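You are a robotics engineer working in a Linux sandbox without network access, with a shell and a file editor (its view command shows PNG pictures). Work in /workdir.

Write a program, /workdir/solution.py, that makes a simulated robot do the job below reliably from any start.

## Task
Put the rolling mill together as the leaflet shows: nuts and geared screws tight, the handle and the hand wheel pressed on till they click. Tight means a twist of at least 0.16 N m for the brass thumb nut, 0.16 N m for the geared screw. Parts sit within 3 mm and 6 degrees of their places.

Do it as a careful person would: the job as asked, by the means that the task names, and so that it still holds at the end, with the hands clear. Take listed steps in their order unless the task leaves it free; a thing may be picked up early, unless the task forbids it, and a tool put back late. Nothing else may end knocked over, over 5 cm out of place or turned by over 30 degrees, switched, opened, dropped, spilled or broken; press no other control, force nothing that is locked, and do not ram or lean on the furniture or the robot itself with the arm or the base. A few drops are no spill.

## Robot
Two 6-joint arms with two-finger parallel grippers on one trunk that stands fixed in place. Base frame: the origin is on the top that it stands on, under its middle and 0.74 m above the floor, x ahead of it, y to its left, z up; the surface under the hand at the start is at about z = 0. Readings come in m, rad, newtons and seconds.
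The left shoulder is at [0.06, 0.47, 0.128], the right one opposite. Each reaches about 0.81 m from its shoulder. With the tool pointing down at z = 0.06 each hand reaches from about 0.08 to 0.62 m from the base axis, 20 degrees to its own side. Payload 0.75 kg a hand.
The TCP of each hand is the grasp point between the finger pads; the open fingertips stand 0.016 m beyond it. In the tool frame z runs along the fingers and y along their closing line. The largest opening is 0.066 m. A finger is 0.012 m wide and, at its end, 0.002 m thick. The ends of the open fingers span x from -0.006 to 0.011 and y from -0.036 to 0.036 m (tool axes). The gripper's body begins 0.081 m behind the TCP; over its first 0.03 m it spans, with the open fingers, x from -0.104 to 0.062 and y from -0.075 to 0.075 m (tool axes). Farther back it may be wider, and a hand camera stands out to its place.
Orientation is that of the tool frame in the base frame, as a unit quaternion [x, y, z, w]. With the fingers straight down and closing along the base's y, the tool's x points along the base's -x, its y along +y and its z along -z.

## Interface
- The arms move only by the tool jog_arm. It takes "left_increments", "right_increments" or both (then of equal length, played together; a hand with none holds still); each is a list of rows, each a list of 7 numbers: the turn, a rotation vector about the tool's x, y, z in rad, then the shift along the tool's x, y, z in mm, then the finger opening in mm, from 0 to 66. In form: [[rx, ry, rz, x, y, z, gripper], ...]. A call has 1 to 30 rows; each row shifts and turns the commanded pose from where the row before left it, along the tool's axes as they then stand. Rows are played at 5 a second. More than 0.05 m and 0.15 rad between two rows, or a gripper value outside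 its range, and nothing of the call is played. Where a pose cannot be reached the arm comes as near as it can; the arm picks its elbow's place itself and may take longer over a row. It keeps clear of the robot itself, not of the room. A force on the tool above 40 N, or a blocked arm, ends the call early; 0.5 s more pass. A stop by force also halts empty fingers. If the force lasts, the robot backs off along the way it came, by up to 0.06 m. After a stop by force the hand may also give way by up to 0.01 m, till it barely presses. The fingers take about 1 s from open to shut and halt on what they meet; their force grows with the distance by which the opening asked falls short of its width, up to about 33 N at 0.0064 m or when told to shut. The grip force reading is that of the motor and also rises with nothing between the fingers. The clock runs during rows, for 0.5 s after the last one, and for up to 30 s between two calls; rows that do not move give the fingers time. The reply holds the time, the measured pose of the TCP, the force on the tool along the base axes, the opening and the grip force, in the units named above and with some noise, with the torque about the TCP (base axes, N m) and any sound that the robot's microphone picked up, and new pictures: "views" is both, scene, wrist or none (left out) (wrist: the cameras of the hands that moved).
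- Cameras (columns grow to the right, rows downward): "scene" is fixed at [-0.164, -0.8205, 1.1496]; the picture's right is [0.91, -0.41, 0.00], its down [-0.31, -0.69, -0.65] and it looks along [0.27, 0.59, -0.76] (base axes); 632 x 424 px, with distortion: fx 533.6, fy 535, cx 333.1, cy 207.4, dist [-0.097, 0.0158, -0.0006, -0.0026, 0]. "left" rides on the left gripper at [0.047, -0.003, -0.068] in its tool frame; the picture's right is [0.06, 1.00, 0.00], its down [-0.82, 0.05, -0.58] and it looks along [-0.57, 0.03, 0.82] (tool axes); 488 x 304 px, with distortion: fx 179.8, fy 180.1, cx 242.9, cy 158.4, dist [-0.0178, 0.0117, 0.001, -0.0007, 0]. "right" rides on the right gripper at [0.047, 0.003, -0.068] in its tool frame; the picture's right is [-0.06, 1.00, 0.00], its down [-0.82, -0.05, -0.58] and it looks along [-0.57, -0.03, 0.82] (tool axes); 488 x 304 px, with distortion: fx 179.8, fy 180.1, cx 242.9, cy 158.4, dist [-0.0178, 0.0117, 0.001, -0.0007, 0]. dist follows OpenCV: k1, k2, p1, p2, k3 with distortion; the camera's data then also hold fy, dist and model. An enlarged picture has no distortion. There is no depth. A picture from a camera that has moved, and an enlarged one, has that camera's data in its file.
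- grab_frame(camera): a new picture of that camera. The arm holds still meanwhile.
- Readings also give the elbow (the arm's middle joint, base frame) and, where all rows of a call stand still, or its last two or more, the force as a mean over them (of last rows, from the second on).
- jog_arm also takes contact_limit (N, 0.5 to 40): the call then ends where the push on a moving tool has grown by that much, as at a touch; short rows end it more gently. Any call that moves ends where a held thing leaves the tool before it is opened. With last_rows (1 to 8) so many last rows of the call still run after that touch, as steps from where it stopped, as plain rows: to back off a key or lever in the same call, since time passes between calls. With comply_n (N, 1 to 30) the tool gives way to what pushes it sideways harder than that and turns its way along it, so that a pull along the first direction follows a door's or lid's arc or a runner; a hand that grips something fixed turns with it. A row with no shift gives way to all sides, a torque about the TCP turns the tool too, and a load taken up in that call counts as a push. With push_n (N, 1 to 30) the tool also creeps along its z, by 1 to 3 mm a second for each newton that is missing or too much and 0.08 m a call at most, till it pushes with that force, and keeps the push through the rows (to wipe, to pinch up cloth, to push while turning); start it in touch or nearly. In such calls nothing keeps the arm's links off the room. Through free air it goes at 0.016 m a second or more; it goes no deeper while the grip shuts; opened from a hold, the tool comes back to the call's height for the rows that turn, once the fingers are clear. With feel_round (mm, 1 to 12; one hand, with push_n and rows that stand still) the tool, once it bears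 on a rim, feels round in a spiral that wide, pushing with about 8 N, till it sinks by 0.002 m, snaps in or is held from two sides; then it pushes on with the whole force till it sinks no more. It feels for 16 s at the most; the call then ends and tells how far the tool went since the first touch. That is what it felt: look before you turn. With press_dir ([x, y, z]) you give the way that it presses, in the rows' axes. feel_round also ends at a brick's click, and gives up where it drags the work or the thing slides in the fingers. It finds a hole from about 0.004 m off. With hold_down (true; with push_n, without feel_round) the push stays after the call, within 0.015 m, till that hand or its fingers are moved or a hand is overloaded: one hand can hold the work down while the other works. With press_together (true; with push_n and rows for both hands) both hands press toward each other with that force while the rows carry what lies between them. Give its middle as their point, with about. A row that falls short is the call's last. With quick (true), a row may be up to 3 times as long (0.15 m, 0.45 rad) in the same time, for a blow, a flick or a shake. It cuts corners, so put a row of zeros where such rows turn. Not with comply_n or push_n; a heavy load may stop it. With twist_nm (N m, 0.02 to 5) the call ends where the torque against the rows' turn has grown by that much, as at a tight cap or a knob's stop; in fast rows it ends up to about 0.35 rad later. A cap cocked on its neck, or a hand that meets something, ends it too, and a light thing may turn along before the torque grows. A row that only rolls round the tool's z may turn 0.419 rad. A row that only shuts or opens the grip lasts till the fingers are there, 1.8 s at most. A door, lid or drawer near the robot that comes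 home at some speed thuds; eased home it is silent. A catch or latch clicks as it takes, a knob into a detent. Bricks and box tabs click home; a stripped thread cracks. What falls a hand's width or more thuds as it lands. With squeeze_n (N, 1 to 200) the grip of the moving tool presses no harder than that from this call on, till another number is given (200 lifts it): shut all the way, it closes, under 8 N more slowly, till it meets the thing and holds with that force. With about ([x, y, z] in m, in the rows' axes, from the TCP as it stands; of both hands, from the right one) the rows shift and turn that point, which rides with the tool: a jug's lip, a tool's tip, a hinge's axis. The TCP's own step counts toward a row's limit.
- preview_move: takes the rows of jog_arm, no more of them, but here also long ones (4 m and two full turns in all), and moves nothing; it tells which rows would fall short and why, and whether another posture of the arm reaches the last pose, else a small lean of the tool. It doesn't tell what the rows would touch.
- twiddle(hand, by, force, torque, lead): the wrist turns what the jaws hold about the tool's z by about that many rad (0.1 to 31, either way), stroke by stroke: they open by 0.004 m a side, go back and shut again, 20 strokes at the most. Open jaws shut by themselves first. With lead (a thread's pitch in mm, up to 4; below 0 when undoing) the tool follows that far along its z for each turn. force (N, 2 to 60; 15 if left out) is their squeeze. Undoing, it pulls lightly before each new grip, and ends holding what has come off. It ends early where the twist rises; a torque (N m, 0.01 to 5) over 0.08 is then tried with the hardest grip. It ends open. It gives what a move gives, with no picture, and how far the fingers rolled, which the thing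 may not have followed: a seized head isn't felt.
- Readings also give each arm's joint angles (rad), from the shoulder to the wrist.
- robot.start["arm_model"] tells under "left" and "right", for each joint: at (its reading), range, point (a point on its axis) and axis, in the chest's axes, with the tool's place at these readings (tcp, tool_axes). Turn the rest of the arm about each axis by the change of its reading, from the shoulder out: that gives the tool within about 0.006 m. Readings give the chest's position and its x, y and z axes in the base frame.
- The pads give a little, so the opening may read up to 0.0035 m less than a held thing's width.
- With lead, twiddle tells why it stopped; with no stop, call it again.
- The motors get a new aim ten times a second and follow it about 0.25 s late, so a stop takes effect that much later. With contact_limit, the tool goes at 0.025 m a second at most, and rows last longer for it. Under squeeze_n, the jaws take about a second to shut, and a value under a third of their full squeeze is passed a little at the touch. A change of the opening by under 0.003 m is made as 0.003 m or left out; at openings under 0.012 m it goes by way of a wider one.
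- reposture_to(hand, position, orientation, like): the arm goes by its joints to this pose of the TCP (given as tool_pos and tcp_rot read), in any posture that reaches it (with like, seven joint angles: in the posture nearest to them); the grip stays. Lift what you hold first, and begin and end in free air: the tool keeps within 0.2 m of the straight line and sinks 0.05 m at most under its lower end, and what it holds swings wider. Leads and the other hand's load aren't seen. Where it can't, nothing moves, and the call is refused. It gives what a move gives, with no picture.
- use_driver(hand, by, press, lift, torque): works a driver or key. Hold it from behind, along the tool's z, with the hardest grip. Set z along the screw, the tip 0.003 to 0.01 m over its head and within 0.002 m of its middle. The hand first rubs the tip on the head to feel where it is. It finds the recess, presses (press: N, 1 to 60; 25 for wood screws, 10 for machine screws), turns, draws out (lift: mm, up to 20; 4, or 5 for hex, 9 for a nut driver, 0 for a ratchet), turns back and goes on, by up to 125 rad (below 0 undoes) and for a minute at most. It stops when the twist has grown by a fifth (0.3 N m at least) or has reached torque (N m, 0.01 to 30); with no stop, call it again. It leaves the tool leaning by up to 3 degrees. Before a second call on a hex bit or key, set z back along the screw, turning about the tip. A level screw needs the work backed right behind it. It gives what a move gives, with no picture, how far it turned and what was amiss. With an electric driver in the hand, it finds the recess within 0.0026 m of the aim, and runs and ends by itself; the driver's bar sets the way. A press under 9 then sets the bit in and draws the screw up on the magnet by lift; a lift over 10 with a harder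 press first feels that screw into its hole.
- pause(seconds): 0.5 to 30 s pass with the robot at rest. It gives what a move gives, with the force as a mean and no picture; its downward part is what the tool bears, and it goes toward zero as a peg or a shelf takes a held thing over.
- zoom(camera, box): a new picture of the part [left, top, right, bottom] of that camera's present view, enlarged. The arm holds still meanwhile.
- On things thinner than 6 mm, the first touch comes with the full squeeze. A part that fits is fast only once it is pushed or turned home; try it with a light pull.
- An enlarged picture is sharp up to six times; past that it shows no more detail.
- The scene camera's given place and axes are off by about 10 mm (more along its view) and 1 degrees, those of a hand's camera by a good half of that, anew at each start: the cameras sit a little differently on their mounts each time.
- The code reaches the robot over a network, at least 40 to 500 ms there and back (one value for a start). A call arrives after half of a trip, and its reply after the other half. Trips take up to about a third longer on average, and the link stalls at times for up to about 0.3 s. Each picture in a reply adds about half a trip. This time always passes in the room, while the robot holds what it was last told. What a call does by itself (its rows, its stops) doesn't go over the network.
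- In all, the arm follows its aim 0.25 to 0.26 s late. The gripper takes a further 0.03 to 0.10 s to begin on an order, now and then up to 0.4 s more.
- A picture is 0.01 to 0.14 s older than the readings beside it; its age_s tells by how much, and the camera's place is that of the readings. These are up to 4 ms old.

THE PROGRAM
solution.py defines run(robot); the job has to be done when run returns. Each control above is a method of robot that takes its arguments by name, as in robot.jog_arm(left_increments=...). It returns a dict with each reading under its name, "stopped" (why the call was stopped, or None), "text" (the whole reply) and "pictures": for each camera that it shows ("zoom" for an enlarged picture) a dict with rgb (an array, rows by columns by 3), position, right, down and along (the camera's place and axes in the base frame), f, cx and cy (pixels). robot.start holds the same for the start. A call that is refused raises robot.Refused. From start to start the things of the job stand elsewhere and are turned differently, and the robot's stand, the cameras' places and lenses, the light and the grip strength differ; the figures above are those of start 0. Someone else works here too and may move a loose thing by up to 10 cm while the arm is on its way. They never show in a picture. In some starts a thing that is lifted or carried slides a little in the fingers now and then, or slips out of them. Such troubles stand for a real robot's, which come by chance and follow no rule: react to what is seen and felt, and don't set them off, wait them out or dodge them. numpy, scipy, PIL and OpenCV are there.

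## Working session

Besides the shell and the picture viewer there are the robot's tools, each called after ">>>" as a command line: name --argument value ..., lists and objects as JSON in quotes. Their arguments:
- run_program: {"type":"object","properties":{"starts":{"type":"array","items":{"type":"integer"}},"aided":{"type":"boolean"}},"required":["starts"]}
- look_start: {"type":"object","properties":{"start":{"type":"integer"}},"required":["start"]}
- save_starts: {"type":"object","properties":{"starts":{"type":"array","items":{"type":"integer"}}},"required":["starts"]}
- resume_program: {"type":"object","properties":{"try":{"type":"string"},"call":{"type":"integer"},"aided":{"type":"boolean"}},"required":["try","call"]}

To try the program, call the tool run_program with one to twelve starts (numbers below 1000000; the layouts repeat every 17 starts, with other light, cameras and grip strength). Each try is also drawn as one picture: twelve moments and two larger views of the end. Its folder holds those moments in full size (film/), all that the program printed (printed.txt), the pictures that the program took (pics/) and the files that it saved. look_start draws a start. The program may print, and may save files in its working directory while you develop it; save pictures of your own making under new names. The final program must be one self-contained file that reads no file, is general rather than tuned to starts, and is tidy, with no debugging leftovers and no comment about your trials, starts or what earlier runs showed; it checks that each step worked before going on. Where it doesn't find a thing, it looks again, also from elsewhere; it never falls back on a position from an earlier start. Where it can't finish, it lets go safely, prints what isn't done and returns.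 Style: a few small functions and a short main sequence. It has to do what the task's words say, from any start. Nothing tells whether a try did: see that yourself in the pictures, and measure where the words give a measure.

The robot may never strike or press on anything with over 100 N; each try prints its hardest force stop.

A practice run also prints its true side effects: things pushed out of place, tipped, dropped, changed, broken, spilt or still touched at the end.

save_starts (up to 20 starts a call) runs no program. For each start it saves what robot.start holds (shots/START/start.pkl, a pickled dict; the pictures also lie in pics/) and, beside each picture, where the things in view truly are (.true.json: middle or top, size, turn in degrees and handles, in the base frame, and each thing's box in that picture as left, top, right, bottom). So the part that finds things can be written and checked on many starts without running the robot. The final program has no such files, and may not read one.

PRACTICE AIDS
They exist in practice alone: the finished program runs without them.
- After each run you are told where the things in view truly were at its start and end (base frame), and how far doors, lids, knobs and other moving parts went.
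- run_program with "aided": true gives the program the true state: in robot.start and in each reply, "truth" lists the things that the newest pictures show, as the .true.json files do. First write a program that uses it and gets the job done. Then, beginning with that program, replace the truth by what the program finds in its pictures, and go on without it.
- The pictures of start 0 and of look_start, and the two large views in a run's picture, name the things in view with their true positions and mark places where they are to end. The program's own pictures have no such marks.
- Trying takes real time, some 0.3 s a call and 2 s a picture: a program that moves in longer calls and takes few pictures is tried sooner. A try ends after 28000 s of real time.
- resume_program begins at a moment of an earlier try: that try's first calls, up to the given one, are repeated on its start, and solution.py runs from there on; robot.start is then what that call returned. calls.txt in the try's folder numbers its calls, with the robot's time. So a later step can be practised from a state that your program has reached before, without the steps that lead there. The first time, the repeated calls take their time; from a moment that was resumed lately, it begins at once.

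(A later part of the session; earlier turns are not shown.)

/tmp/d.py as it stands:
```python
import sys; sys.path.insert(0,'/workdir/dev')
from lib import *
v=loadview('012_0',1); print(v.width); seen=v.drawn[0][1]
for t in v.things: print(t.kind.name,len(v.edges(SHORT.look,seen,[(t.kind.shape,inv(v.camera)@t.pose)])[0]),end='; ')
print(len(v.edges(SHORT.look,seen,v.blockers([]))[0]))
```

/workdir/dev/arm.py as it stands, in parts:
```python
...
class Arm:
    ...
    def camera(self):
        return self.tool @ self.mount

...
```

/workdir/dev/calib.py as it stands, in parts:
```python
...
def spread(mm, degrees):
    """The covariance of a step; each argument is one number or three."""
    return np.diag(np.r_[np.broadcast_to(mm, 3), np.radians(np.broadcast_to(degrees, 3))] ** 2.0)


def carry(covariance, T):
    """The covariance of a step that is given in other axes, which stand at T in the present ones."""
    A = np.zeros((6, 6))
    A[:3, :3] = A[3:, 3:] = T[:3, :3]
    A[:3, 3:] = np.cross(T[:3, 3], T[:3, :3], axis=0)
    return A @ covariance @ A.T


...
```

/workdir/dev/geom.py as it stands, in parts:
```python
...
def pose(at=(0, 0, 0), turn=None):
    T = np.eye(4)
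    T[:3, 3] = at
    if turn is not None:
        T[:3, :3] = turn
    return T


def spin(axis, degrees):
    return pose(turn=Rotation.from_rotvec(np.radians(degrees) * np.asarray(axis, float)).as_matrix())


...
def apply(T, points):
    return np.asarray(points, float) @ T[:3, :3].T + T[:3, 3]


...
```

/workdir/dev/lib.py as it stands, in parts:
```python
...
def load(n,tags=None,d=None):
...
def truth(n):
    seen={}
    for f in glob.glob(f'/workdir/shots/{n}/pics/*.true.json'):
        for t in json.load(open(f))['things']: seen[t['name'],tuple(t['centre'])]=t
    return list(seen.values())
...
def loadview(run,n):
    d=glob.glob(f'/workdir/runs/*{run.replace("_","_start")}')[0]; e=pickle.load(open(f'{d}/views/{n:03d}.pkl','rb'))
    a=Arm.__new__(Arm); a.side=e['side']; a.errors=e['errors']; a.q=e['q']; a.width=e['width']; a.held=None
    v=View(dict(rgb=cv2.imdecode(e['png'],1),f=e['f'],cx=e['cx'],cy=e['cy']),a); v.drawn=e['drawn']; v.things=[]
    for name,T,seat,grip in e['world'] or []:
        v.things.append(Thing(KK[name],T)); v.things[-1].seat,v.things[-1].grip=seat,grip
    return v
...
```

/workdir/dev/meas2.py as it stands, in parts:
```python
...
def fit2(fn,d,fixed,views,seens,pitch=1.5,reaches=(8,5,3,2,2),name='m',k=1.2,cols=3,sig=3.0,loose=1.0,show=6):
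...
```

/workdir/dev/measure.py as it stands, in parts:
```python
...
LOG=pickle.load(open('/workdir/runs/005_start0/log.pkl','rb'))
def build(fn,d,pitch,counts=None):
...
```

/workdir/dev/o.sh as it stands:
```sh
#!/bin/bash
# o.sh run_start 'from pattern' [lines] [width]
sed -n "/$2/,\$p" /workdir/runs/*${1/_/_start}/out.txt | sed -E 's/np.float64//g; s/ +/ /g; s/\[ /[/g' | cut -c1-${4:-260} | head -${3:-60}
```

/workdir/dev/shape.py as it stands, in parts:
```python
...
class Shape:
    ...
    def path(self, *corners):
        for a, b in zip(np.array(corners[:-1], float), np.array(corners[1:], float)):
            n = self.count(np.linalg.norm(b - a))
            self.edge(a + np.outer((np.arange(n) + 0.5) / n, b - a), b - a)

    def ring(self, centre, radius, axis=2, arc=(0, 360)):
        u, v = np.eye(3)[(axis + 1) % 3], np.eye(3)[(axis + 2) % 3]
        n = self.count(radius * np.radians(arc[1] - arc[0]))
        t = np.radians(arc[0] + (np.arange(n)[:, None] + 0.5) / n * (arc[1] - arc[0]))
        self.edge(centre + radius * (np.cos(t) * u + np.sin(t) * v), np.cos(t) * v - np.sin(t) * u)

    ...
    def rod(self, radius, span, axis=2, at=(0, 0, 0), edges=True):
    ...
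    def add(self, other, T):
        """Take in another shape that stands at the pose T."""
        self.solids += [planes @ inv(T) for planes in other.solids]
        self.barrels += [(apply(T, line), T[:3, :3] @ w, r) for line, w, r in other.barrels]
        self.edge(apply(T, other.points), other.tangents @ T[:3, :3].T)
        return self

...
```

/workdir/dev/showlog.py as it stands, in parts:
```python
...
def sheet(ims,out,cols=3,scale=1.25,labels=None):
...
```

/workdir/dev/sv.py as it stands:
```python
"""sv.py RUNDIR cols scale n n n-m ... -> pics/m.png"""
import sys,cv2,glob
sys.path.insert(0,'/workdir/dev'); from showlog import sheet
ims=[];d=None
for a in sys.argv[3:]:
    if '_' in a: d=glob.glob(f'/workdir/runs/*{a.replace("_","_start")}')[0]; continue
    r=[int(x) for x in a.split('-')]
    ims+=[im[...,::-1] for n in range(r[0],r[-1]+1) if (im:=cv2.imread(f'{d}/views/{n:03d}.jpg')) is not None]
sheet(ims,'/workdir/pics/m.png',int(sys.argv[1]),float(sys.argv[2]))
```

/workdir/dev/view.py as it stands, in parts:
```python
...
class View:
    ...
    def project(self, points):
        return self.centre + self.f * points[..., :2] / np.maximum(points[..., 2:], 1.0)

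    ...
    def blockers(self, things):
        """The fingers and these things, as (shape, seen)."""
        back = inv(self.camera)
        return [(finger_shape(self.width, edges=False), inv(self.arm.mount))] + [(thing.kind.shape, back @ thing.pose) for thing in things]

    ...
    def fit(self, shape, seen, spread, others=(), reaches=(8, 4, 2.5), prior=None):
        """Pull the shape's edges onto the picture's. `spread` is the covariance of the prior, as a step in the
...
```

View /workdir/pics/m.png

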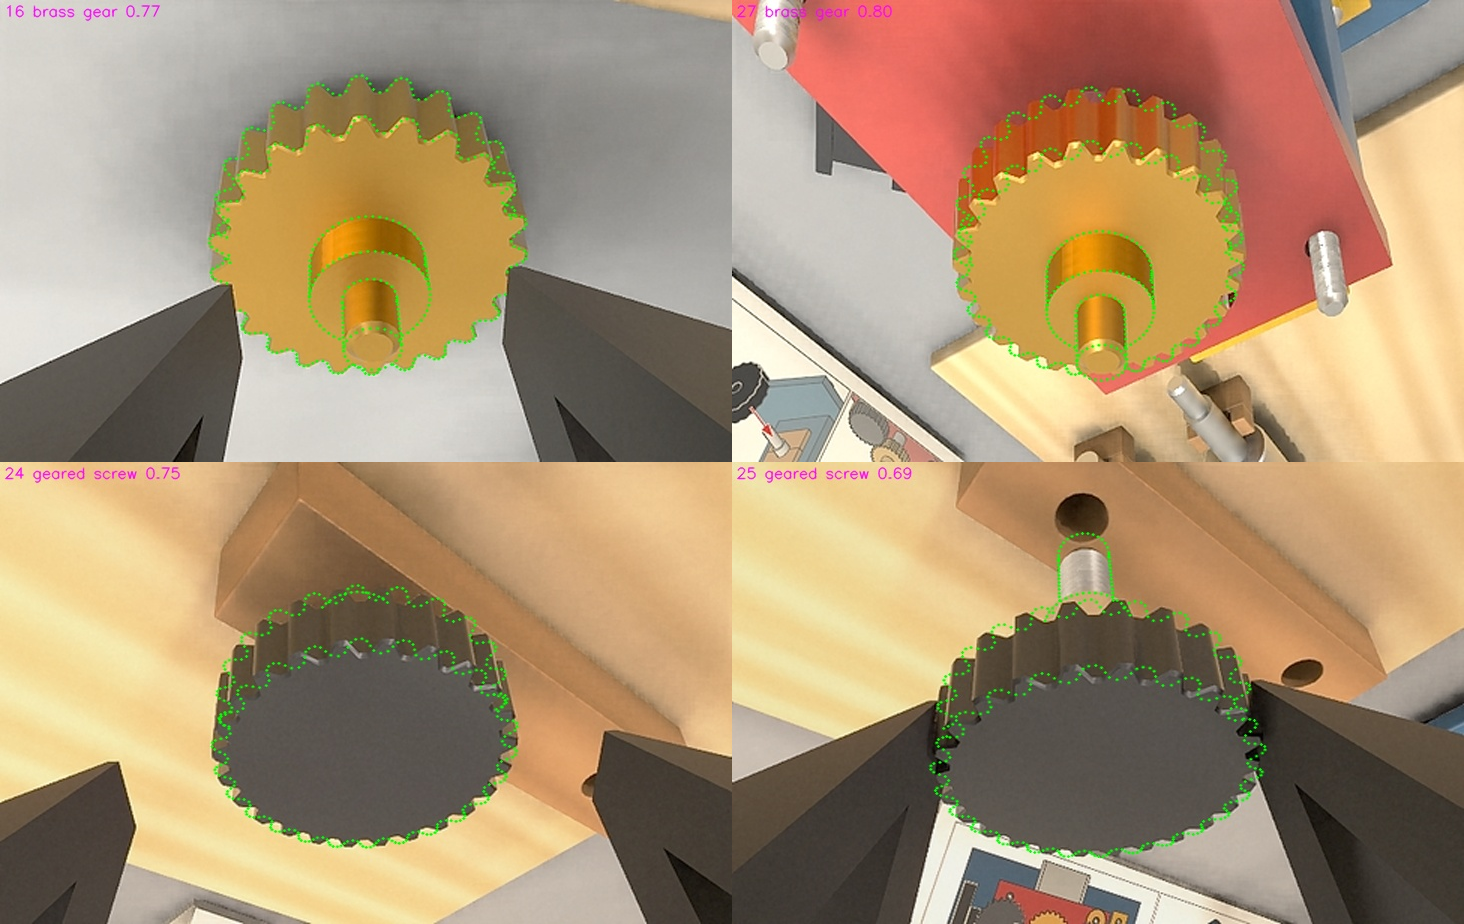

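```bash
cd /workdir/dev; python3 -c "
from lib import *
seen=set()
for n in range(0,17):
    for t in truth(n):
        if t['name'] in seen and n>0: continue
        if t['name'] in seen: continue
        seen.add(t['name']); print(n,{k:v for k,v in t.items() if k!='box'})
" | cut -c1-260; cat measure.py | head -30; cat m_rest.py | head -55
```

```text
0 {'name': 'mill frame', 'centre': [0.279, 0.048, 0.073], 'size': [0.19, 0.11, 0.146], 'yaw': -95.0, 'tilt': 0, 'foot_top_z': [0.0, 0.146]}
0 {'name': 'short bronze bearing', 'centre': [0.15, 0.169, 0.011], 'size': [0.029, 0.044, 0.022], 'yaw': 75.0, 'tilt': 0, 'foot_top_z': [0.0, 0.022]}
0 {'name': 'tall bronze bearing', 'centre': [0.424, -0.039, 0.018], 'size': [0.029, 0.044, 0.035], 'yaw': -80.0, 'tilt': 0, 'foot_top_z': [0.0, 0.035]}
0 {'name': 'black pressure block', 'centre': [0.142, 0.228, 0.009], 'size': [0.029, 0.044, 0.018], 'yaw': -108.0, 'tilt': 0, 'foot_top_z': [0.0, 0.018]}
0 {'name': 'plain roller', 'centre': [0.383, 0.304, 0.032], 'size': [0.032, 0.032, 0.167], 'yaw': -180.0, 'tilt': 90, 'foot_top_z': [0.015, 0.049]}
0 {'name': 'grooved roller', 'centre': [0.445, 0.317, 0.032], 'size': [0.032, 0.032, 0.141], 'yaw': -180.0, 'tilt': 90, 'foot_top_z': [0.015, 0.049]}
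0 {'name': 'gear guard', 'centre': [0.276, 0.413, 0.058], 'size': [0.019, 0.08, 0.097], 'yaw': -90.0, 'tilt': 0, 'foot_top_z': [0.009, 0.106]}
0 {'name': 'feed table', 'centre': [0.374, -0.431, 0.033], 'size': [0.054, 0.044, 0.066], 'yaw': -95.0, 'tilt': 0, 'foot_top_z': [0.0, 0.066]}
0 {'name': 'red bridge', 'centre': [0.432, -0.157, 0.03], 'size': [0.124, 0.074, 0.042], 'yaw': -90.0, 'tilt': 0, 'foot_top_z': [0.009, 0.051]}
0 {'name': 'mill washer', 'centre': [0.281, -0.197, 0.018], 'size': [0.018, 0.017, 0.002], 'yaw': -90.0, 'tilt': 0, 'foot_top_z': [0.017, 0.019]}
0 {'name': 'brass gear', 'centre': [0.142, -0.237, 0.015], 'size': [0.047, 0.047, 0.03], 'yaw': 160.0, 'tilt': 0, 'foot_top_z': [0.0, 0.03]}
0 {'name': 'brass thumb nut', 'centre': [0.276, -0.239, 0.016], 'size': [0.023, 0.022, 0.014], 'yaw': -83.0, 'tilt': 0, 'foot_top_z': [0.009, 0.023]}
2 {'name': 'geared screw', 'centre': [0.185, -0.017, 0.026], 'size': [0.047, 0.047, 0.052], 'yaw': 179.0, 'tilt': 0, 'foot_top_z': [0.0, 0.052]}
from devlib import *
from scipy.optimize import least_squares
LOG=pickle.load(open('/workdir/runs/005_start0/log.pkl','rb'))
def build(fn,d,pitch,counts=None):
    s=Shape(pitch); rec=[]
    it=iter(counts) if counts else None
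    def count(l):
        n=next(it) if it else max(1,int(round(l/pitch))); rec.append(n); return n
    s.count=count
    s.drop_seams_real=s.drop_seams
    if counts is not None:
        def ds():
            m=next(it); s.points,s.tangents=s.points[m],s.tangents[m]
    else:
        def ds():
            P=s.points.copy(); s.tangents=np.c_[s.tangents]; 
            u = unit(np.cross(s.tangents, np.where(np.abs(s.tangents[:, 2:]) > 0.9, X, Z))); v = np.cross(s.tangents, u)
            m = sum(s.depth(s.points + 0.2 * (a * u + b * v)) > 0 for a in (-1, 1) for b in (-1, 1))%2==1
            rec.append(m); s.points,s.tangents=s.points[m],s.tangents[m]
    s.drop_seams=ds
    fn(s,type('D',(),d)); return s,rec
def measure(fn,d,fixed,views,seens,pitch=1.0,reaches=(10,6,4,3,2,2),name='m',others=None,k=1.3,cols=3,sig=3.0):
    d=dict(d); keys=[k_ for k_ in d if k_ not in fixed]; d0=dict(d)
    for reach in reaches:
        sh,rec=build(fn,d,pitch); obs=[]
        for v,S in zip(views,seens):
            eye=inv(S)[:3,3]; P,T=sh.outline(eye)
            m=v.shows(apply(S,P))&~sh.hides(P,eye)&(np.abs((unit(P-eye)*T).sum(1))<.985)
            px,n=v.trace(P[m],T[m],S); pl,st=v.crossings(px,n,int(reach)+1)
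            votes=st/(1+(pl/(reach*.6))**2)**2; pk=np.arange(len(px)),votes.argmax(1)
from measure import *
A=np.array
def plain(s,d):
    s.rod(d.rb,(-d.b,d.b),0); s.rod(d.rj,(d.g0,-d.b),0); s.rod(d.rj,(d.b,d.j),0); s.rod(d.re,(d.j,d.g1+167),0); s.rod(d.rg,(d.g1,d.g0),0)
def grooved(s,d):
    s.rod(d.rb,(-d.b,d.b),0); s.rod(d.rj,(d.g0,-d.b),0); s.rod(d.rj,(d.b,d.g1+141),0); s.rod(d.rg,(d.g1,d.g0),0)
def guard(s,d):
    s.box((-9.5,-9.5+d.t),(-d.w,d.w),(0,97))
    for a in (-1,1):
        s.box((-9.5+d.t,9.5),(a*d.w,a*(d.w-d.t)),(0,97)); s.box((d.f0,d.f1),(a*d.w,a*40),(0,d.ft))
    s.box((-9.5+d.t,9.5),(-d.w+d.t,d.w-d.t),(97-d.t,97)); s.drop_seams()
    for a in (-1,1): s.ring(A([d.hx,a*d.hy,d.ft]),d.hr)
def bridge(s,d):
    s.box((-62,62),(-37,37),(0,d.t)); s.rod(d.r1,(d.t,d.h1)); s.rod(d.r2,(d.h1,d.h2-1))
    for a in (-1,1):
        s.ring(A([a*d.sx,0,d.t]),d.sr)
        for b in (-1,1): s.ring(A([a*d.px,b*d.py,d.t]),d.pr)
def table(s,d):
    s.box((-d.l,d.l),(-d.l,d.l),(0,d.z0)); s.box((-d.x,d.x),(d.y0,d.y0+2*d.y),(d.z0,d.z1))
    for a in (-1,1): s.box((a*d.x,a*d.xi),(d.y0,d.y0+2*d.y),(d.z1,66))
    s.drop_seams()
def cog(s,n,r0,r1,z,ph,w0=.3,w1=.14):
    c=[]
    for k in range(n):
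        for t,r in ((-w0,r0),(-w1,r1),(w1,r1),(w0,r0)):
            a=ph+(k+t)*2*np.pi/n; c.append((r*np.cos(a),r*np.sin(a),z))
    s.path(*c,c[0])
def gear(s,d):
    s.rod(d.r0,(0,d.t),edges=False); cog(s,24,d.r0,23.5,d.t,0,d.w0,d.w1); cog(s,24,d.r0,23.5,0,0,d.w0,d.w1); s.rod(d.r1,(d.t,d.h1)); s.rod(d.r2,(d.h1,d.h2-1))
def screw(s,d):
    s.rod(d.r0,(d.z1,52),edges=False); cog(s,24,d.r0,23.5,52,0,d.w0,d.w1); cog(s,24,d.r0,23.5,d.z1,0,d.w0,d.w1); s.rod(d.r1,(d.z0,d.z1)); s.rod(d.r2,(d.zt,d.z0))
def handle(s,d):
    s.rod(d.r,(0,d.h)); s.rod(d.rb,(-d.l,-d.r),0,(0,0,d.zb)); s.rod(d.rb,(d.r,d.l),0,(0,0,d.zb)); s.ring(A([0,0,d.zs]),d.r); s.ring(A([0,0,0]),d.rh)
def wheel(s,d):
    s.rod(d.r,(0,d.t),0); s.rod(d.r1,(-d.h,0),0); s.ring(A([d.t,0,0]),d.rh,0)
def nut(s,d):
    s.rod(d.r,(d.z0,14)); s.ring(A([0,0,14]),d.rh)
def washer(s,d):
    s.rod(9,(0,d.t)); s.ring(A([0,0,d.t]),d.rh)
J=dict(
plain=(plain,dict(rb=16,b=31,rj=7,j=72,re=5,g0=-66,g1=-77,rg=16),[],[31,33,35,37],shift(383,310,32)@spin(Z,-90)),
grooved=(grooved,dict(rb=16,b=31,rj=7,g0=-66,g1=-77,rg=16),[],[31,33,35,37],shift(445,310,32)@spin(Z,-90)),
guard=(guard,dict(t=2.5,w=24,f0=-7.5,f1=9.5,ft=3,hx=1,hy=31,hr=3.2),[],[39,41,43,45],shift(276,413,9)@spin(Z,-90)),
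bridge=(bridge,dict(t=10,r1=7,h1=32,r2=4,h2=42,sx=48,sr=5,px=48,py=26,pr=3.6),[],[51,53,55],shift(432,-157,9)@spin(Z,-90)),
table=(table,dict(l=8,z0=55,z1=59,x=27,y=22,y0=-22,xi=24),[],[57,59,61],shift(374,-431,0)@spin(Z,-95)),
gear=(gear,dict(r0=21,t=12,r1=8,h1=19,r2=4,h2=30,w0=.3,w1=.1),[],[69,71],shift(142,-237,0)@spin(Z,160)),
screw=(screw,dict(r0=21,z1=40,r1=8,z0=20,r2=5,zt=1,w0=.3,w1=.1),[],[73,75],shift(403,-269,9)@spin(Z,8)),
nut=(nut,dict(r=11,z0=3,rh=3),['r'],[63,65,67],shift(276,-239,9)),
washer=(washer,dict(t=2,rh=3.6),[],[63,65,67],shift(239,-197,17)),
)
if __name__=='__main__':
  for name in sys.argv[1:]:
    f,d,fx,idx,T=J[name]
    V,S=start(f,d,idx,T,pitch=1.5)
    d,S=measure(f,d,fx,V,S,name=name,reaches=(14,10,6,4,3),k=1,cols=4,pitch=1.5)
```

```bash
cd /workdir/dev; cat > lv.py <<'E'
from lib import *
import re
def listviews(name,runs=('017','018')):
    out=[]
    for r in runs:
      for d in sorted(glob.glob(f'/workdir/runs/{r}_start*')):
        for f in sorted(glob.glob(d+'/views/*.pkl')):
            e=pickle.load(open(f,'rb'))
            for dn in e['drawn']:
                if name in dn[0]: out.append((r+'_'+d.split('start')[1],int(f[-7:-4]),dn[0],round(dn[2],2),round(np.linalg.norm(dn[1][:3,3]))))
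    return out
if __name__=='__main__':
    for n in sys.argv[1:]: print(n,[x[:2]+x[3:] for x in listviews(n)])
E
python3 lv.py 'brass gear' screw wheel handle nut; ./o.sh 018_7 'PLAN geared' 40 200
```

```text
brass gear [('018_9', 15, 0.8, 166), ('018_9', 16, 0.77, 128), ('018_9', 17, 0.68, 105), ('018_9', 19, 0.73, 105), ('018_9', 21, 0.71, 104), ('018_9', 23, 0.72, 102), ('018_9', 25, 0.7, 101), ('018_9', 27, 0.8, 170)]
screw [('018_7', 23, 0.8, 182), ('018_7', 24, 0.75, 149), ('018_7', 25, 0.69, 124), ('018_7', 27, 0.73, 124), ('018_7', 29, 0.71, 124), ('018_7', 30, 0.19, 150), ('018_7', 32, 0.21, 173), ('018_7', 33, 0.19, 139), ('018_7', 35, 0.21, 211)]
wheel [('018_4', 36, 0.62, 172), ('018_4', 37, 0.6, 130), ('018_4', 38, 0.49, 112), ('018_4', 40, 0.55, 112), ('018_4', 42, 0.51, 111), ('018_4', 44, 0.51, 111), ('018_4', 46, 0.48, 111), ('018_4', 48, 0.57, 111), ('018_4', 49, 0.26, 132), ('018_4', 51, 0.49, 178)]
handle [('018_9', 28, 0.91, 161), ('018_9', 29, 0.91, 125), ('018_9', 30, 0.9, 102), ('018_9', 32, 0.89, 102), ('018_9', 34, 0.86, 102), ('018_9', 35, 0.31, 128), ('018_9', 37, 0.21, 154), ('018_9', 39, 0.34, 195)]
nut []
[75 138s v22] PLAN geared screw [344. -223. 38.] right 1.3 w 46.6 tilt 22 22 drop 14.0 direct
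[77 144s v23] identify geared screw ('geared screw', 0.8, array([-2.83, -1.97, 5.74]), 0)
[80 148s v24] at part 0.75 [-0.1 0.2 -0.2 -0.1 -0.4 -0.1] [0.2 -0.1 1.3]
[81 150s v24] gripped 45.9 of 46.6 force 28.9
[83 152s v25] in hand True 0.69 45.9 [-0.1 -1.1 -1.1 -0.1 0. -0. ]
[89 162s v27] look (True, True) mill 0.88 [-0.1 -0.1 0.6 0.1 0.1 0.1] load 0.73 [0. -0.3 -0.1 -0.3 -0.1 0. ] [-0.33 0.14 24.63]
[90 165s v27] near [0.59 0.37 23.23] 0.11
[91 166s v27] trim [-1.61 0.16 23.72] 0.6
[92 167s v27] trim [1.25 -0.83 23.19] 0.07
[92 167s v27] checkpoint special
[93 169s v27] down [-1.54 0.62 21.11] [0.4 1.3 0.5]
[94 186s v27] > jog_arm the right tool went since the first touch: [-0.0011, -0.0022, -0.0014]
[94 186s v27] felt [0.67 -0.31 19.66] [-2.6 -5.3 3.5]
[96 186s v29] look (True, True) mill 0.84 [0.1 -0.2 0.2 -0. -0. 0. ] load 0.71 [0. -2.2 1.7 -2.6 -0.1 -0. ] [-1.42 0.58 21.22]
[99 191s v30] where False 0.19 [-0. 0. 21.22] tilt 0.0
[104 201s v32] where False 0.21 [0. -0. 21.22] tilt 0.0
[107 206s v32] regrip [-0.6 0.3 2.8 0.1 0.2 0.1]
[108 210s v32] > twiddle heard: thud fingers rolled: 0.0 strokes: 0 stopped: the jaws are shut, and hold nothing
[108 210s v32] twiddled dz 0.47 w 0.0 [1.5 -3. 0.4] q5 -0.02 [0.07, 0.0, 0.0]
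[109 210s v33] where False 0.19 [0. -0. 21.69] tilt 0.0
[115 221s v35] confirm False 0.21 [-0. 0. -0.] 0.0
[115 221s v35] FAILED 15
```

```bash
cd /workdir/dev; python3 -c "
from lib import *
import measure as M
ims=[loadview('018_7',23).rgb,loadview('018_7',29).rgb,loadview('018_4',37).rgb,loadview('018_4',40).rgb]+[M.LOG[i]['pic']['rgb'] for i in (73,75,77,79,81)]
sheet([(255*(i/255)**.6).astype(np.uint8) for i in ims],'/workdir/pics/m.png',3,1.1)"
```

```text
(no output)
```

View /workdir/pics/m.png

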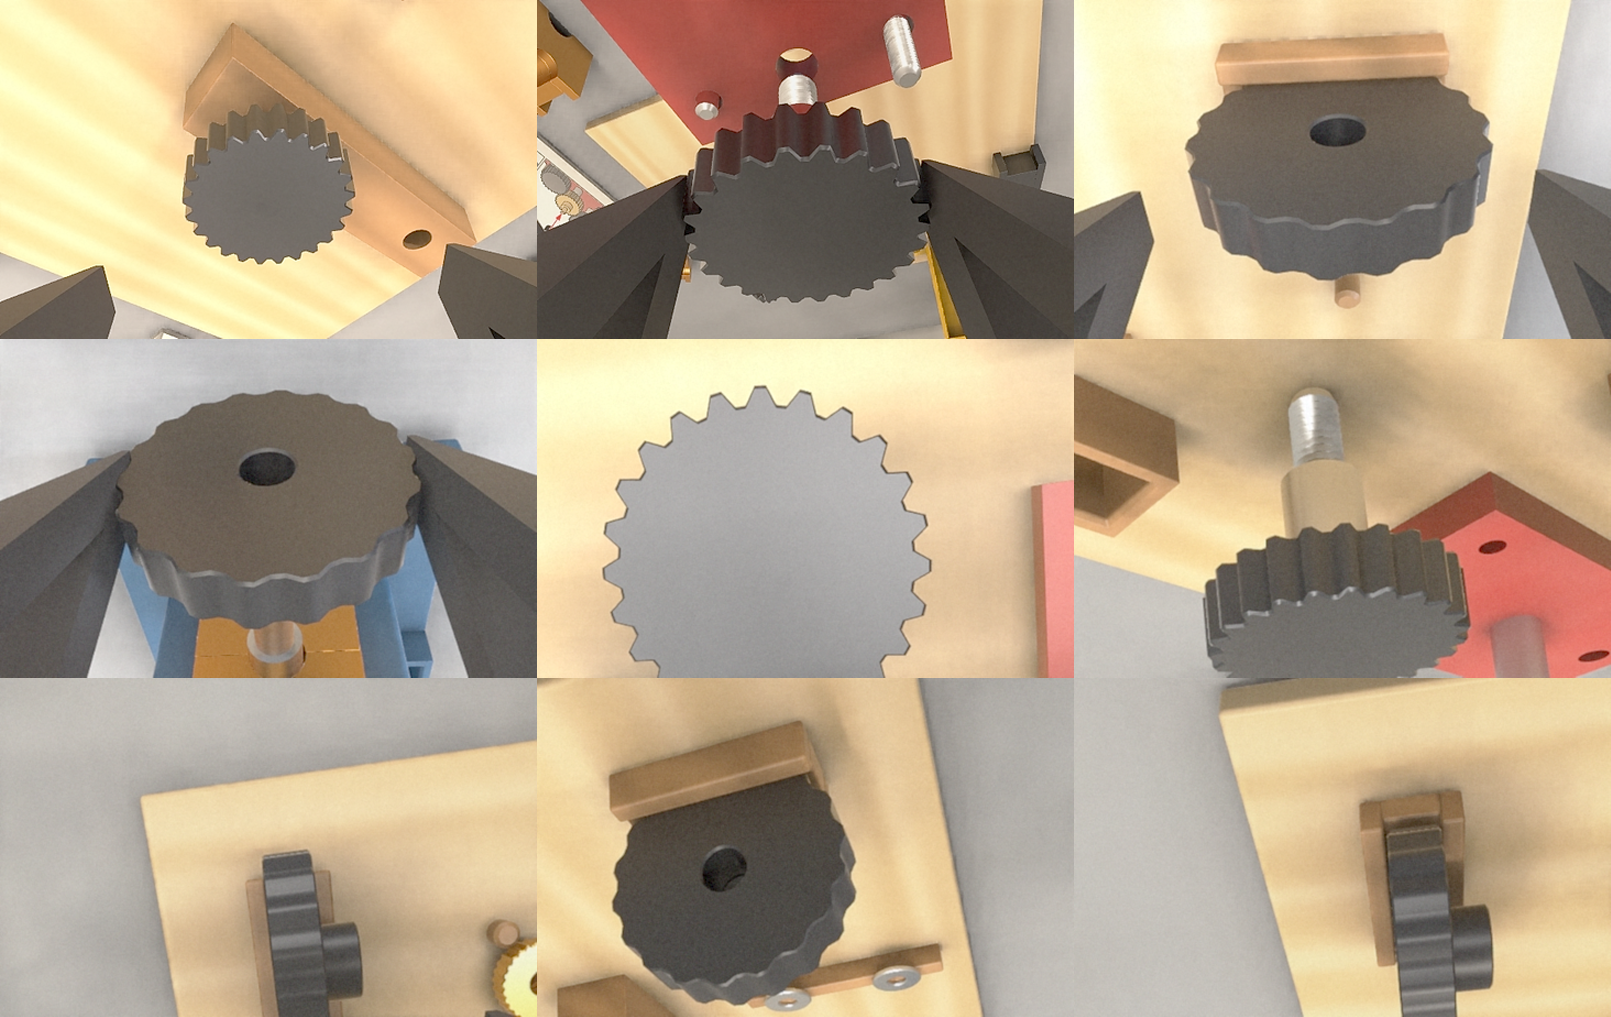

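```bash
cd /workdir/dev; cat > m_cog.py <<'E'
from meas2 import *
def polar(v,seen,z,r=(17,31)):
    t=np.radians(np.arange(0,360,.25)); R=np.arange(r[1],r[0],-.1)
    P=np.dstack([np.outer(R,np.cos(t)),np.outer(R,np.sin(t)),np.full((len(R),len(t)),z)])
    u=v.project(apply(seen,P)).astype(np.float32); im=cv2.remap(v.rgb,u[...,0],u[...,1],cv2.INTER_CUBIC)
    im=(255*(im/255)**.6).astype(np.uint8)
    for a in range(r[0]+1,r[1],2): cv2.putText(im,str(a),(0,int((r[1]-a)*10)+4),0,.35,(255,0,255),1); im[int((r[1]-a)*10),::20]=(255,0,255)
    return im
if __name__=='__main__':
    ims=[]
    for run,n,z,r in (('018_4',40,21.6,(22,32)),('018_4',37,21.6,(22,32)),('018_9',16,11,(17,27)),('018_9',15,11,(17,27)),('018_7',23,52,(17,27)),('018_7',25,52,(17,27))):
        v=loadview(run,n); ims.append(polar(v,v.drawn[-1][1],z,r))
    cv2.imwrite('/workdir/pics/m.png',np.vstack(ims)[...,::-1])
E
python3 m_cog.py
```

```text
(no output)
```

View /workdir/pics/m.png

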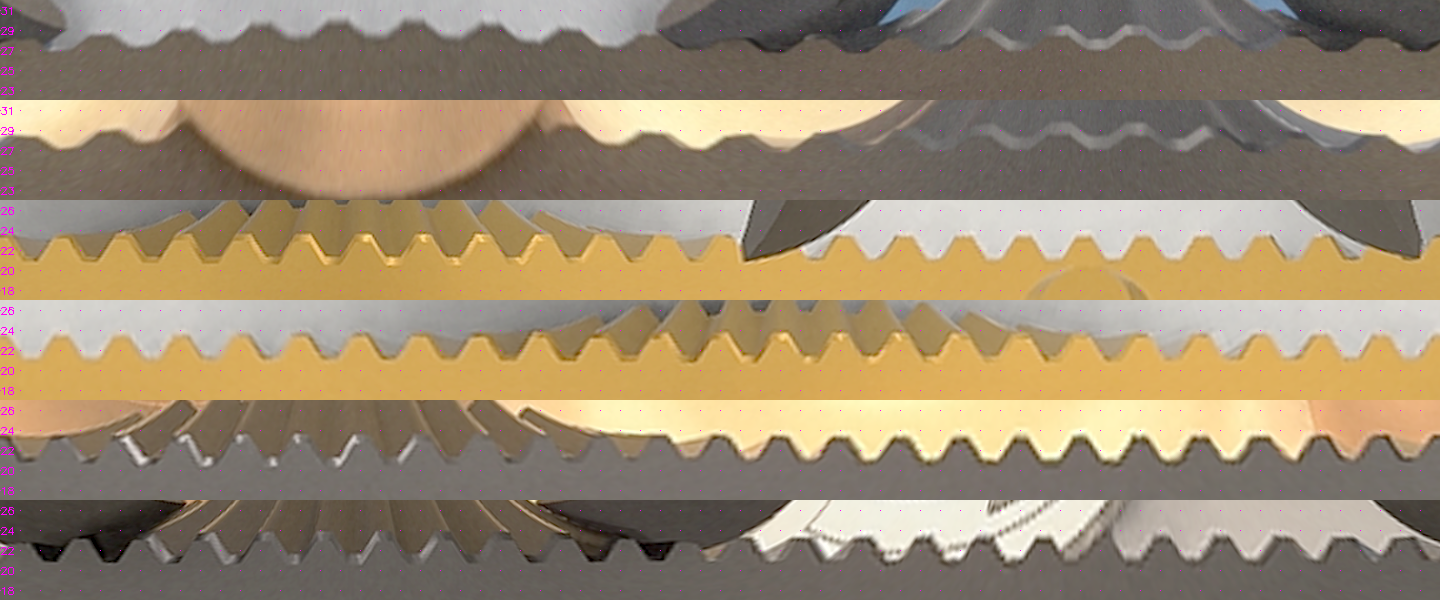

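```bash
cd /workdir/dev; cat > m_cog2.py <<'E'
from meas2 import *
def cog(s,n,r0,r1,z,w0=.38,w1=.13):
    t=(np.arange(n)[:,None]+[-w0,-w1,w1,w0]).ravel()*2*np.pi/n; r=np.tile([r0,r1,r1,r0],n)
    c=np.c_[r*np.cos(t),r*np.sin(t),np.full(len(t),z)]; s.path(*c,c[0])
def gear(s,d):
    s.rod(d.r0,(d.z0,d.t),edges=False); cog(s,24,d.r0,d.r1,d.t,d.w0,d.w1); cog(s,24,d.r0,d.r1,d.z0,d.w0,d.w1); s.rod(d.rh,(d.t,d.h1)); s.rod(d.rp,(d.h1,d.h2))
def screw(s,d):
    s.rod(d.r0,(d.z1,d.z2),edges=False); cog(s,24,d.r0,d.r1,d.z2,d.w0,d.w1); cog(s,24,d.r0,d.r1,d.z1,d.w0,d.w1); s.rod(d.rs,(d.zs,d.z1)); s.rod(d.rt,(d.zt,d.zs))
def wheel(s,d):
    s.rod(d.r0,(d.z1,d.z2),edges=False); cog(s,18,d.r0,d.r1,d.z2,d.w0,d.w1); cog(s,18,d.r0,d.r1,d.z1,d.w0,d.w1); s.rod(d.rh,(d.z0,d.z1)); s.ring(Z*d.z2,d.ri)
def prep(fn,d,views,seens,n=24):
    sh=M.build(fn,d,1.0)[0]; out=[]
    for v,S in zip(views,seens):
        f=max((v.fit(sh,S@spin(Z,p),carry(spread((.7,.7,.7),(1,1,5)),np.eye(4)),[v.fingers] if hasattr(v,'fingers') else [],(8,5,3,2)) for p in np.arange(0,360/n,2.5)),key=lambda f:f[2]); out.append(f[0]); print(round(f[2],2),end=' ')
    return out
def at_height(v,S,point,z):
    T=v.camera@S; c=v.camera[:3,3]; p=apply(T,point); k=(z-c[2])/(p[2]-c[2]); print('scale',round(k,3),end=' ')
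    return pose(apply(S,point)*(k-1))@S
def lv(*a):
    v=loadview(*a); v.fingers=v.blockers([])[0]; return v
if __name__=='__main__':
  if 'gear' in sys.argv:
    V=[lv('018_9',n) for n in (15,16)]; S=[at_height(v,v.drawn[-1][1],(0,0,11),12) for v in V]
    d=dict(r0=22.1,r1=24.5,t=12,z0=0,w0=.38,w1=.13,rh=9,h1=20,rp=4,h2=29.5)
    d,S=fit2(gear,d,['t'],V,prep(gear,d,V,S),pitch=1,loose=.5,name='gear',cols=2); print([ (v.camera@s)[:3,3] for v,s in zip(V,S)])
  if 'screw' in sys.argv:
    V=[lv('018_7',n) for n in (23,24)]; S=[at_height(v,v.drawn[-1][1],(0,0,52),64) for v in V]
    d=dict(r0=22.1,r1=24.5,z1=40,z2=52,w0=.38,w1=.13,rs=8,zs=20,rt=5,zt=0)
    d,S=fit2(screw,d,['z2'],V,prep(screw,d,V,S),pitch=1,loose=.5,name='screw',cols=2); print([ (v.camera@s)[:3,3] for v,s in zip(V,S)])
  if 'wheel' in sys.argv:
    V=[lv('018_4',n) for n in (36,37,38,40,51)]; S=[v.drawn[-1][1] for v in V]; print([(v.camera@s)[:3,3] for v,s in zip(V,S)])
    d=dict(r0=27.2,r1=28.9,z1=10.3,z2=21.6,w0=.38,w1=.13,rh=9.6,z0=0,ri=5.2)
    d,S=fit2(wheel,d,['z2'],V,prep(wheel,d,V,S,18),pitch=1,loose=2,name='wheel',cols=3); print([ (v.camera@s)[:3,3] for v,s in zip(V,S)])
E
python3 m_cog2.py gear screw wheel; grep -h -i -E "screw|wheel|handle" /workdir/runs/018_start{4,7,9}/*.txt | grep -v -E "^\[" | cut -c1-300 | head; ls /workdir/runs/018_start7
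```

```text
scale 1.035 scale 1.032 0.76 0.64 gear r0=22.1 r1=24.4 z0=1.2 w0=0.4 w1=0.1 rh=8.8 h1=20.2 rp=4.0 h2=29.0 med 0.22
[array([ 520.37, -326.23,    0.34]), array([ 519.51, -326.27,   -0.12])]
scale 1.052 scale 1.057 0.67 0.56 screw r0=22.3 r1=24.6 z1=41.0 w0=0.4 w1=0.1 rs=7.6? zs=20.3? rt=5.2 zt=-1.4? med 0.34
[array([ 344.86, -221.41,   12.38]), array([ 344.87, -221.63,   12.49])]
[array([ 256.37, -362.43,   36.43]), array([ 256.79, -362.78,   37.28]), array([ 256.65, -363.87,   77.05]), array([ 321.33, -115.08,   55.39]), array([322.84, -83.91,  56.68])]
0.63 0.63 0.75 0.77 0.49 wheel r0=27.3 r1=28.7 z1=10.3 w0=0.4 w1=0.1 rh=9.3 z0=-2.0 ri=5.3 med 0.52
[array([ 256.43, -362.75,   36.97]), array([ 256.81, -362.82,   37.27]), array([ 256.72, -363.46,   76.1 ]), array([ 321.36, -114.67,   54.35]), array([323.2 , -83.83,  56.64])]
calls.txt
cp_10.pkl
cp_8.pkl
cp_special.pkl
film
film.png
jogs.pkl
out.txt
pics
printed.txt
solution.py
views
```

```bash
cd /workdir/dev; ./o.sh 018_9 'PLAN handle' 22 200; ./o.sh 018_4 'PLAN hand wheel' 26 200;  python3 sv.py 3 0.7 018_9 30-35
```

```text
[104 181s v27] PLAN handle [377. -381. 8.] right 10.4 w 11.8 tilt 0 90 drop 9.0 direct
[106 190s v28] identify handle ('handle', 0.91, array([-0.27, 0.5 , -0.22]), 91)
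[109 196s v29] at part 0.91 [1.1 0.3 0.4 -0.2 -0.2 0.4] [0.2 -0.5 2.5]
[110 198s v29] gripped 10.8 of 11.8 force 32.1
[112 200s v30] in hand True 0.9 10.8 [0.2 -2.2 0.1 -0.4 0.2 -1.3]
[117 210s v32] look (True, True) mill 0.51 [-0.3 0.3 0.2 0.2 -0. -0. ] load 0.89 [0.2 -0.4 0.1 0.3 0.1 -0.4] [0.76 0.91 21.15]
[118 213s v32] near [-0.62 0.91 13.22] 0.3
[119 214s v32] trim [-0.91 0.75 10.94] 1.08
[120 216s v32] trim [-0.67 0.56 10.85] 2.4
[120 216s v32] checkpoint special
[121 218s v32] down [-0.59 0.54 10.87] [0.9 3.8 13.8]
[122 234s v32] > jog_arm the right tool went since the first touch: [-0.0001, -0.0004, 0.0006]
[122 234s v32] felt [0.21 0.48 10.71] [-1.1 -0.9 8.1]
[124 234s v34] look (True, True) mill 0.53 [-0.3 -0.2 0.2 -0. 0.1 -0. ] load 0.86 [-0.4 0. 0.3 0.1 0.9 0. ] [-0.28 0.66 10.83]
[127 239s v35] where False 0.31 [0. -0. 10.83] tilt 0.0
[132 253s v37] where False 0.21 [-0. -0. 10.83] tilt 0.0
[135 261s v37] > jog_arm 
[135 261s v37] pushed 10 -29.3 [3.8 -4.8 8.8]
[136 263s v37] > jog_arm 
[136 263s v37] pushed 20 -0.1 [-1.2 0. 21.8]
[137 266s v37] > jog_arm 
[137 266s v37] pushed 30 0.1 [-1.7 3.7 32. ]
[128 279s v35] PLAN hand wheel [255. -374. 37.] right 0.2 w 57 tilt 7 7 drop 0.0 direct
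[131 292s v36] identify hand wheel ('hand wheel', 0.62, array([1.43, 1.13, -1.3 ]), 92)
[136 300s v37] at part 0.6 [0.9 -0.6 0.4 0.2 0.2 -0.2] [-1.5 -0.4 -0.6]
[137 302s v37] gripped 54.8 of 57 force 33.1
[139 303s v38] in hand True 0.49 54.8 [0. 0.1 -0.1 0.1 -0.2 0. ]
[143 311s v40] look (True, True) mill 0.75 [-0.7 0.1 0.9 -0.1 0.1 -0.2] load 0.55 [0. -0.2 0.1 -0.1 -0. -0. ] [31.43 -1.28 -1.56]
[144 314s v40] near [20.89 -0.64 0.75] 0.17
[145 315s v40] trim [24.68 -0.58 -0.31] 1.29
[146 317s v40] trim [21.94 -0.85 0.07] 0.97
[146 317s v40] checkpoint special
[147 319s v40] down [17.8 1.58 0.57] [-5.5 -9. 2.9]
[148 323s v40] > jog_arm the right tool went since the first touch: [-0.0005, 0.0174, -0.0003] stopped in row 2 (right hand): it sank and bears again, or is held from two sides; the commanded pose is 
[148 323s v40] felt [0.65 1.86 0.02] [-1.1 -0.3 -0.8]
[150 323s v42] look (True, True) mill 0.7 [-0.1 0.3 -0. 0. 0.2 0.3] load 0.51 [0.1 -0.8 0. -2.6 -0.7 -0. ] [0.56 1.14 1.08]
[151 327s v42] > jog_arm 
[151 327s v42] pushed 10 [0.08 1.17 0.66] [-7.5 -12.5 5.2]
[153 327s v44] look (True, True) mill 0.68 [0.2 -0.1 0.1 -0. 0. -0. ] load 0.51 [0.1 -0.5 0. -1.9 -0.1 -0. ] [-0.08 1.21 1.1 ]
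[154 331s v44] > jog_arm heard: snap
[154 331s v44] pushed 20 [-1.67 0.8 0.53] [-14.8 -25.4 9.1]
[156 331s v46] look (True, True) mill 0.67 [-0.1 -0.1 0.2 -0. 0.1 0. ] load 0.48 [-0. 0.3 -0.1 -1.1 0.3 -0. ] [-1.72 0.9 0.12]
[157 334s v46] > jog_arm 
[157 334s v46] pushed 30 [-17.09 12.87 -0.75] [-13.3 -30.2 3.4]
[159 334s v48] look (False, True) mill 0.3 [0. 0. 0. 0. 0. 0.] load 0.57 [0.1 1.1 2.5 1.6 -0.6 0. ] [-14.6 12.88 -1.9 ]
[162 339s v49] where False 0.26 [-14.6 0. 0. ] tilt 0.0
[165 346s v51] confirm True 0.49 [0.17 1.54 -0.22] 4.4
[165 346s v51] checkpoint 19
```

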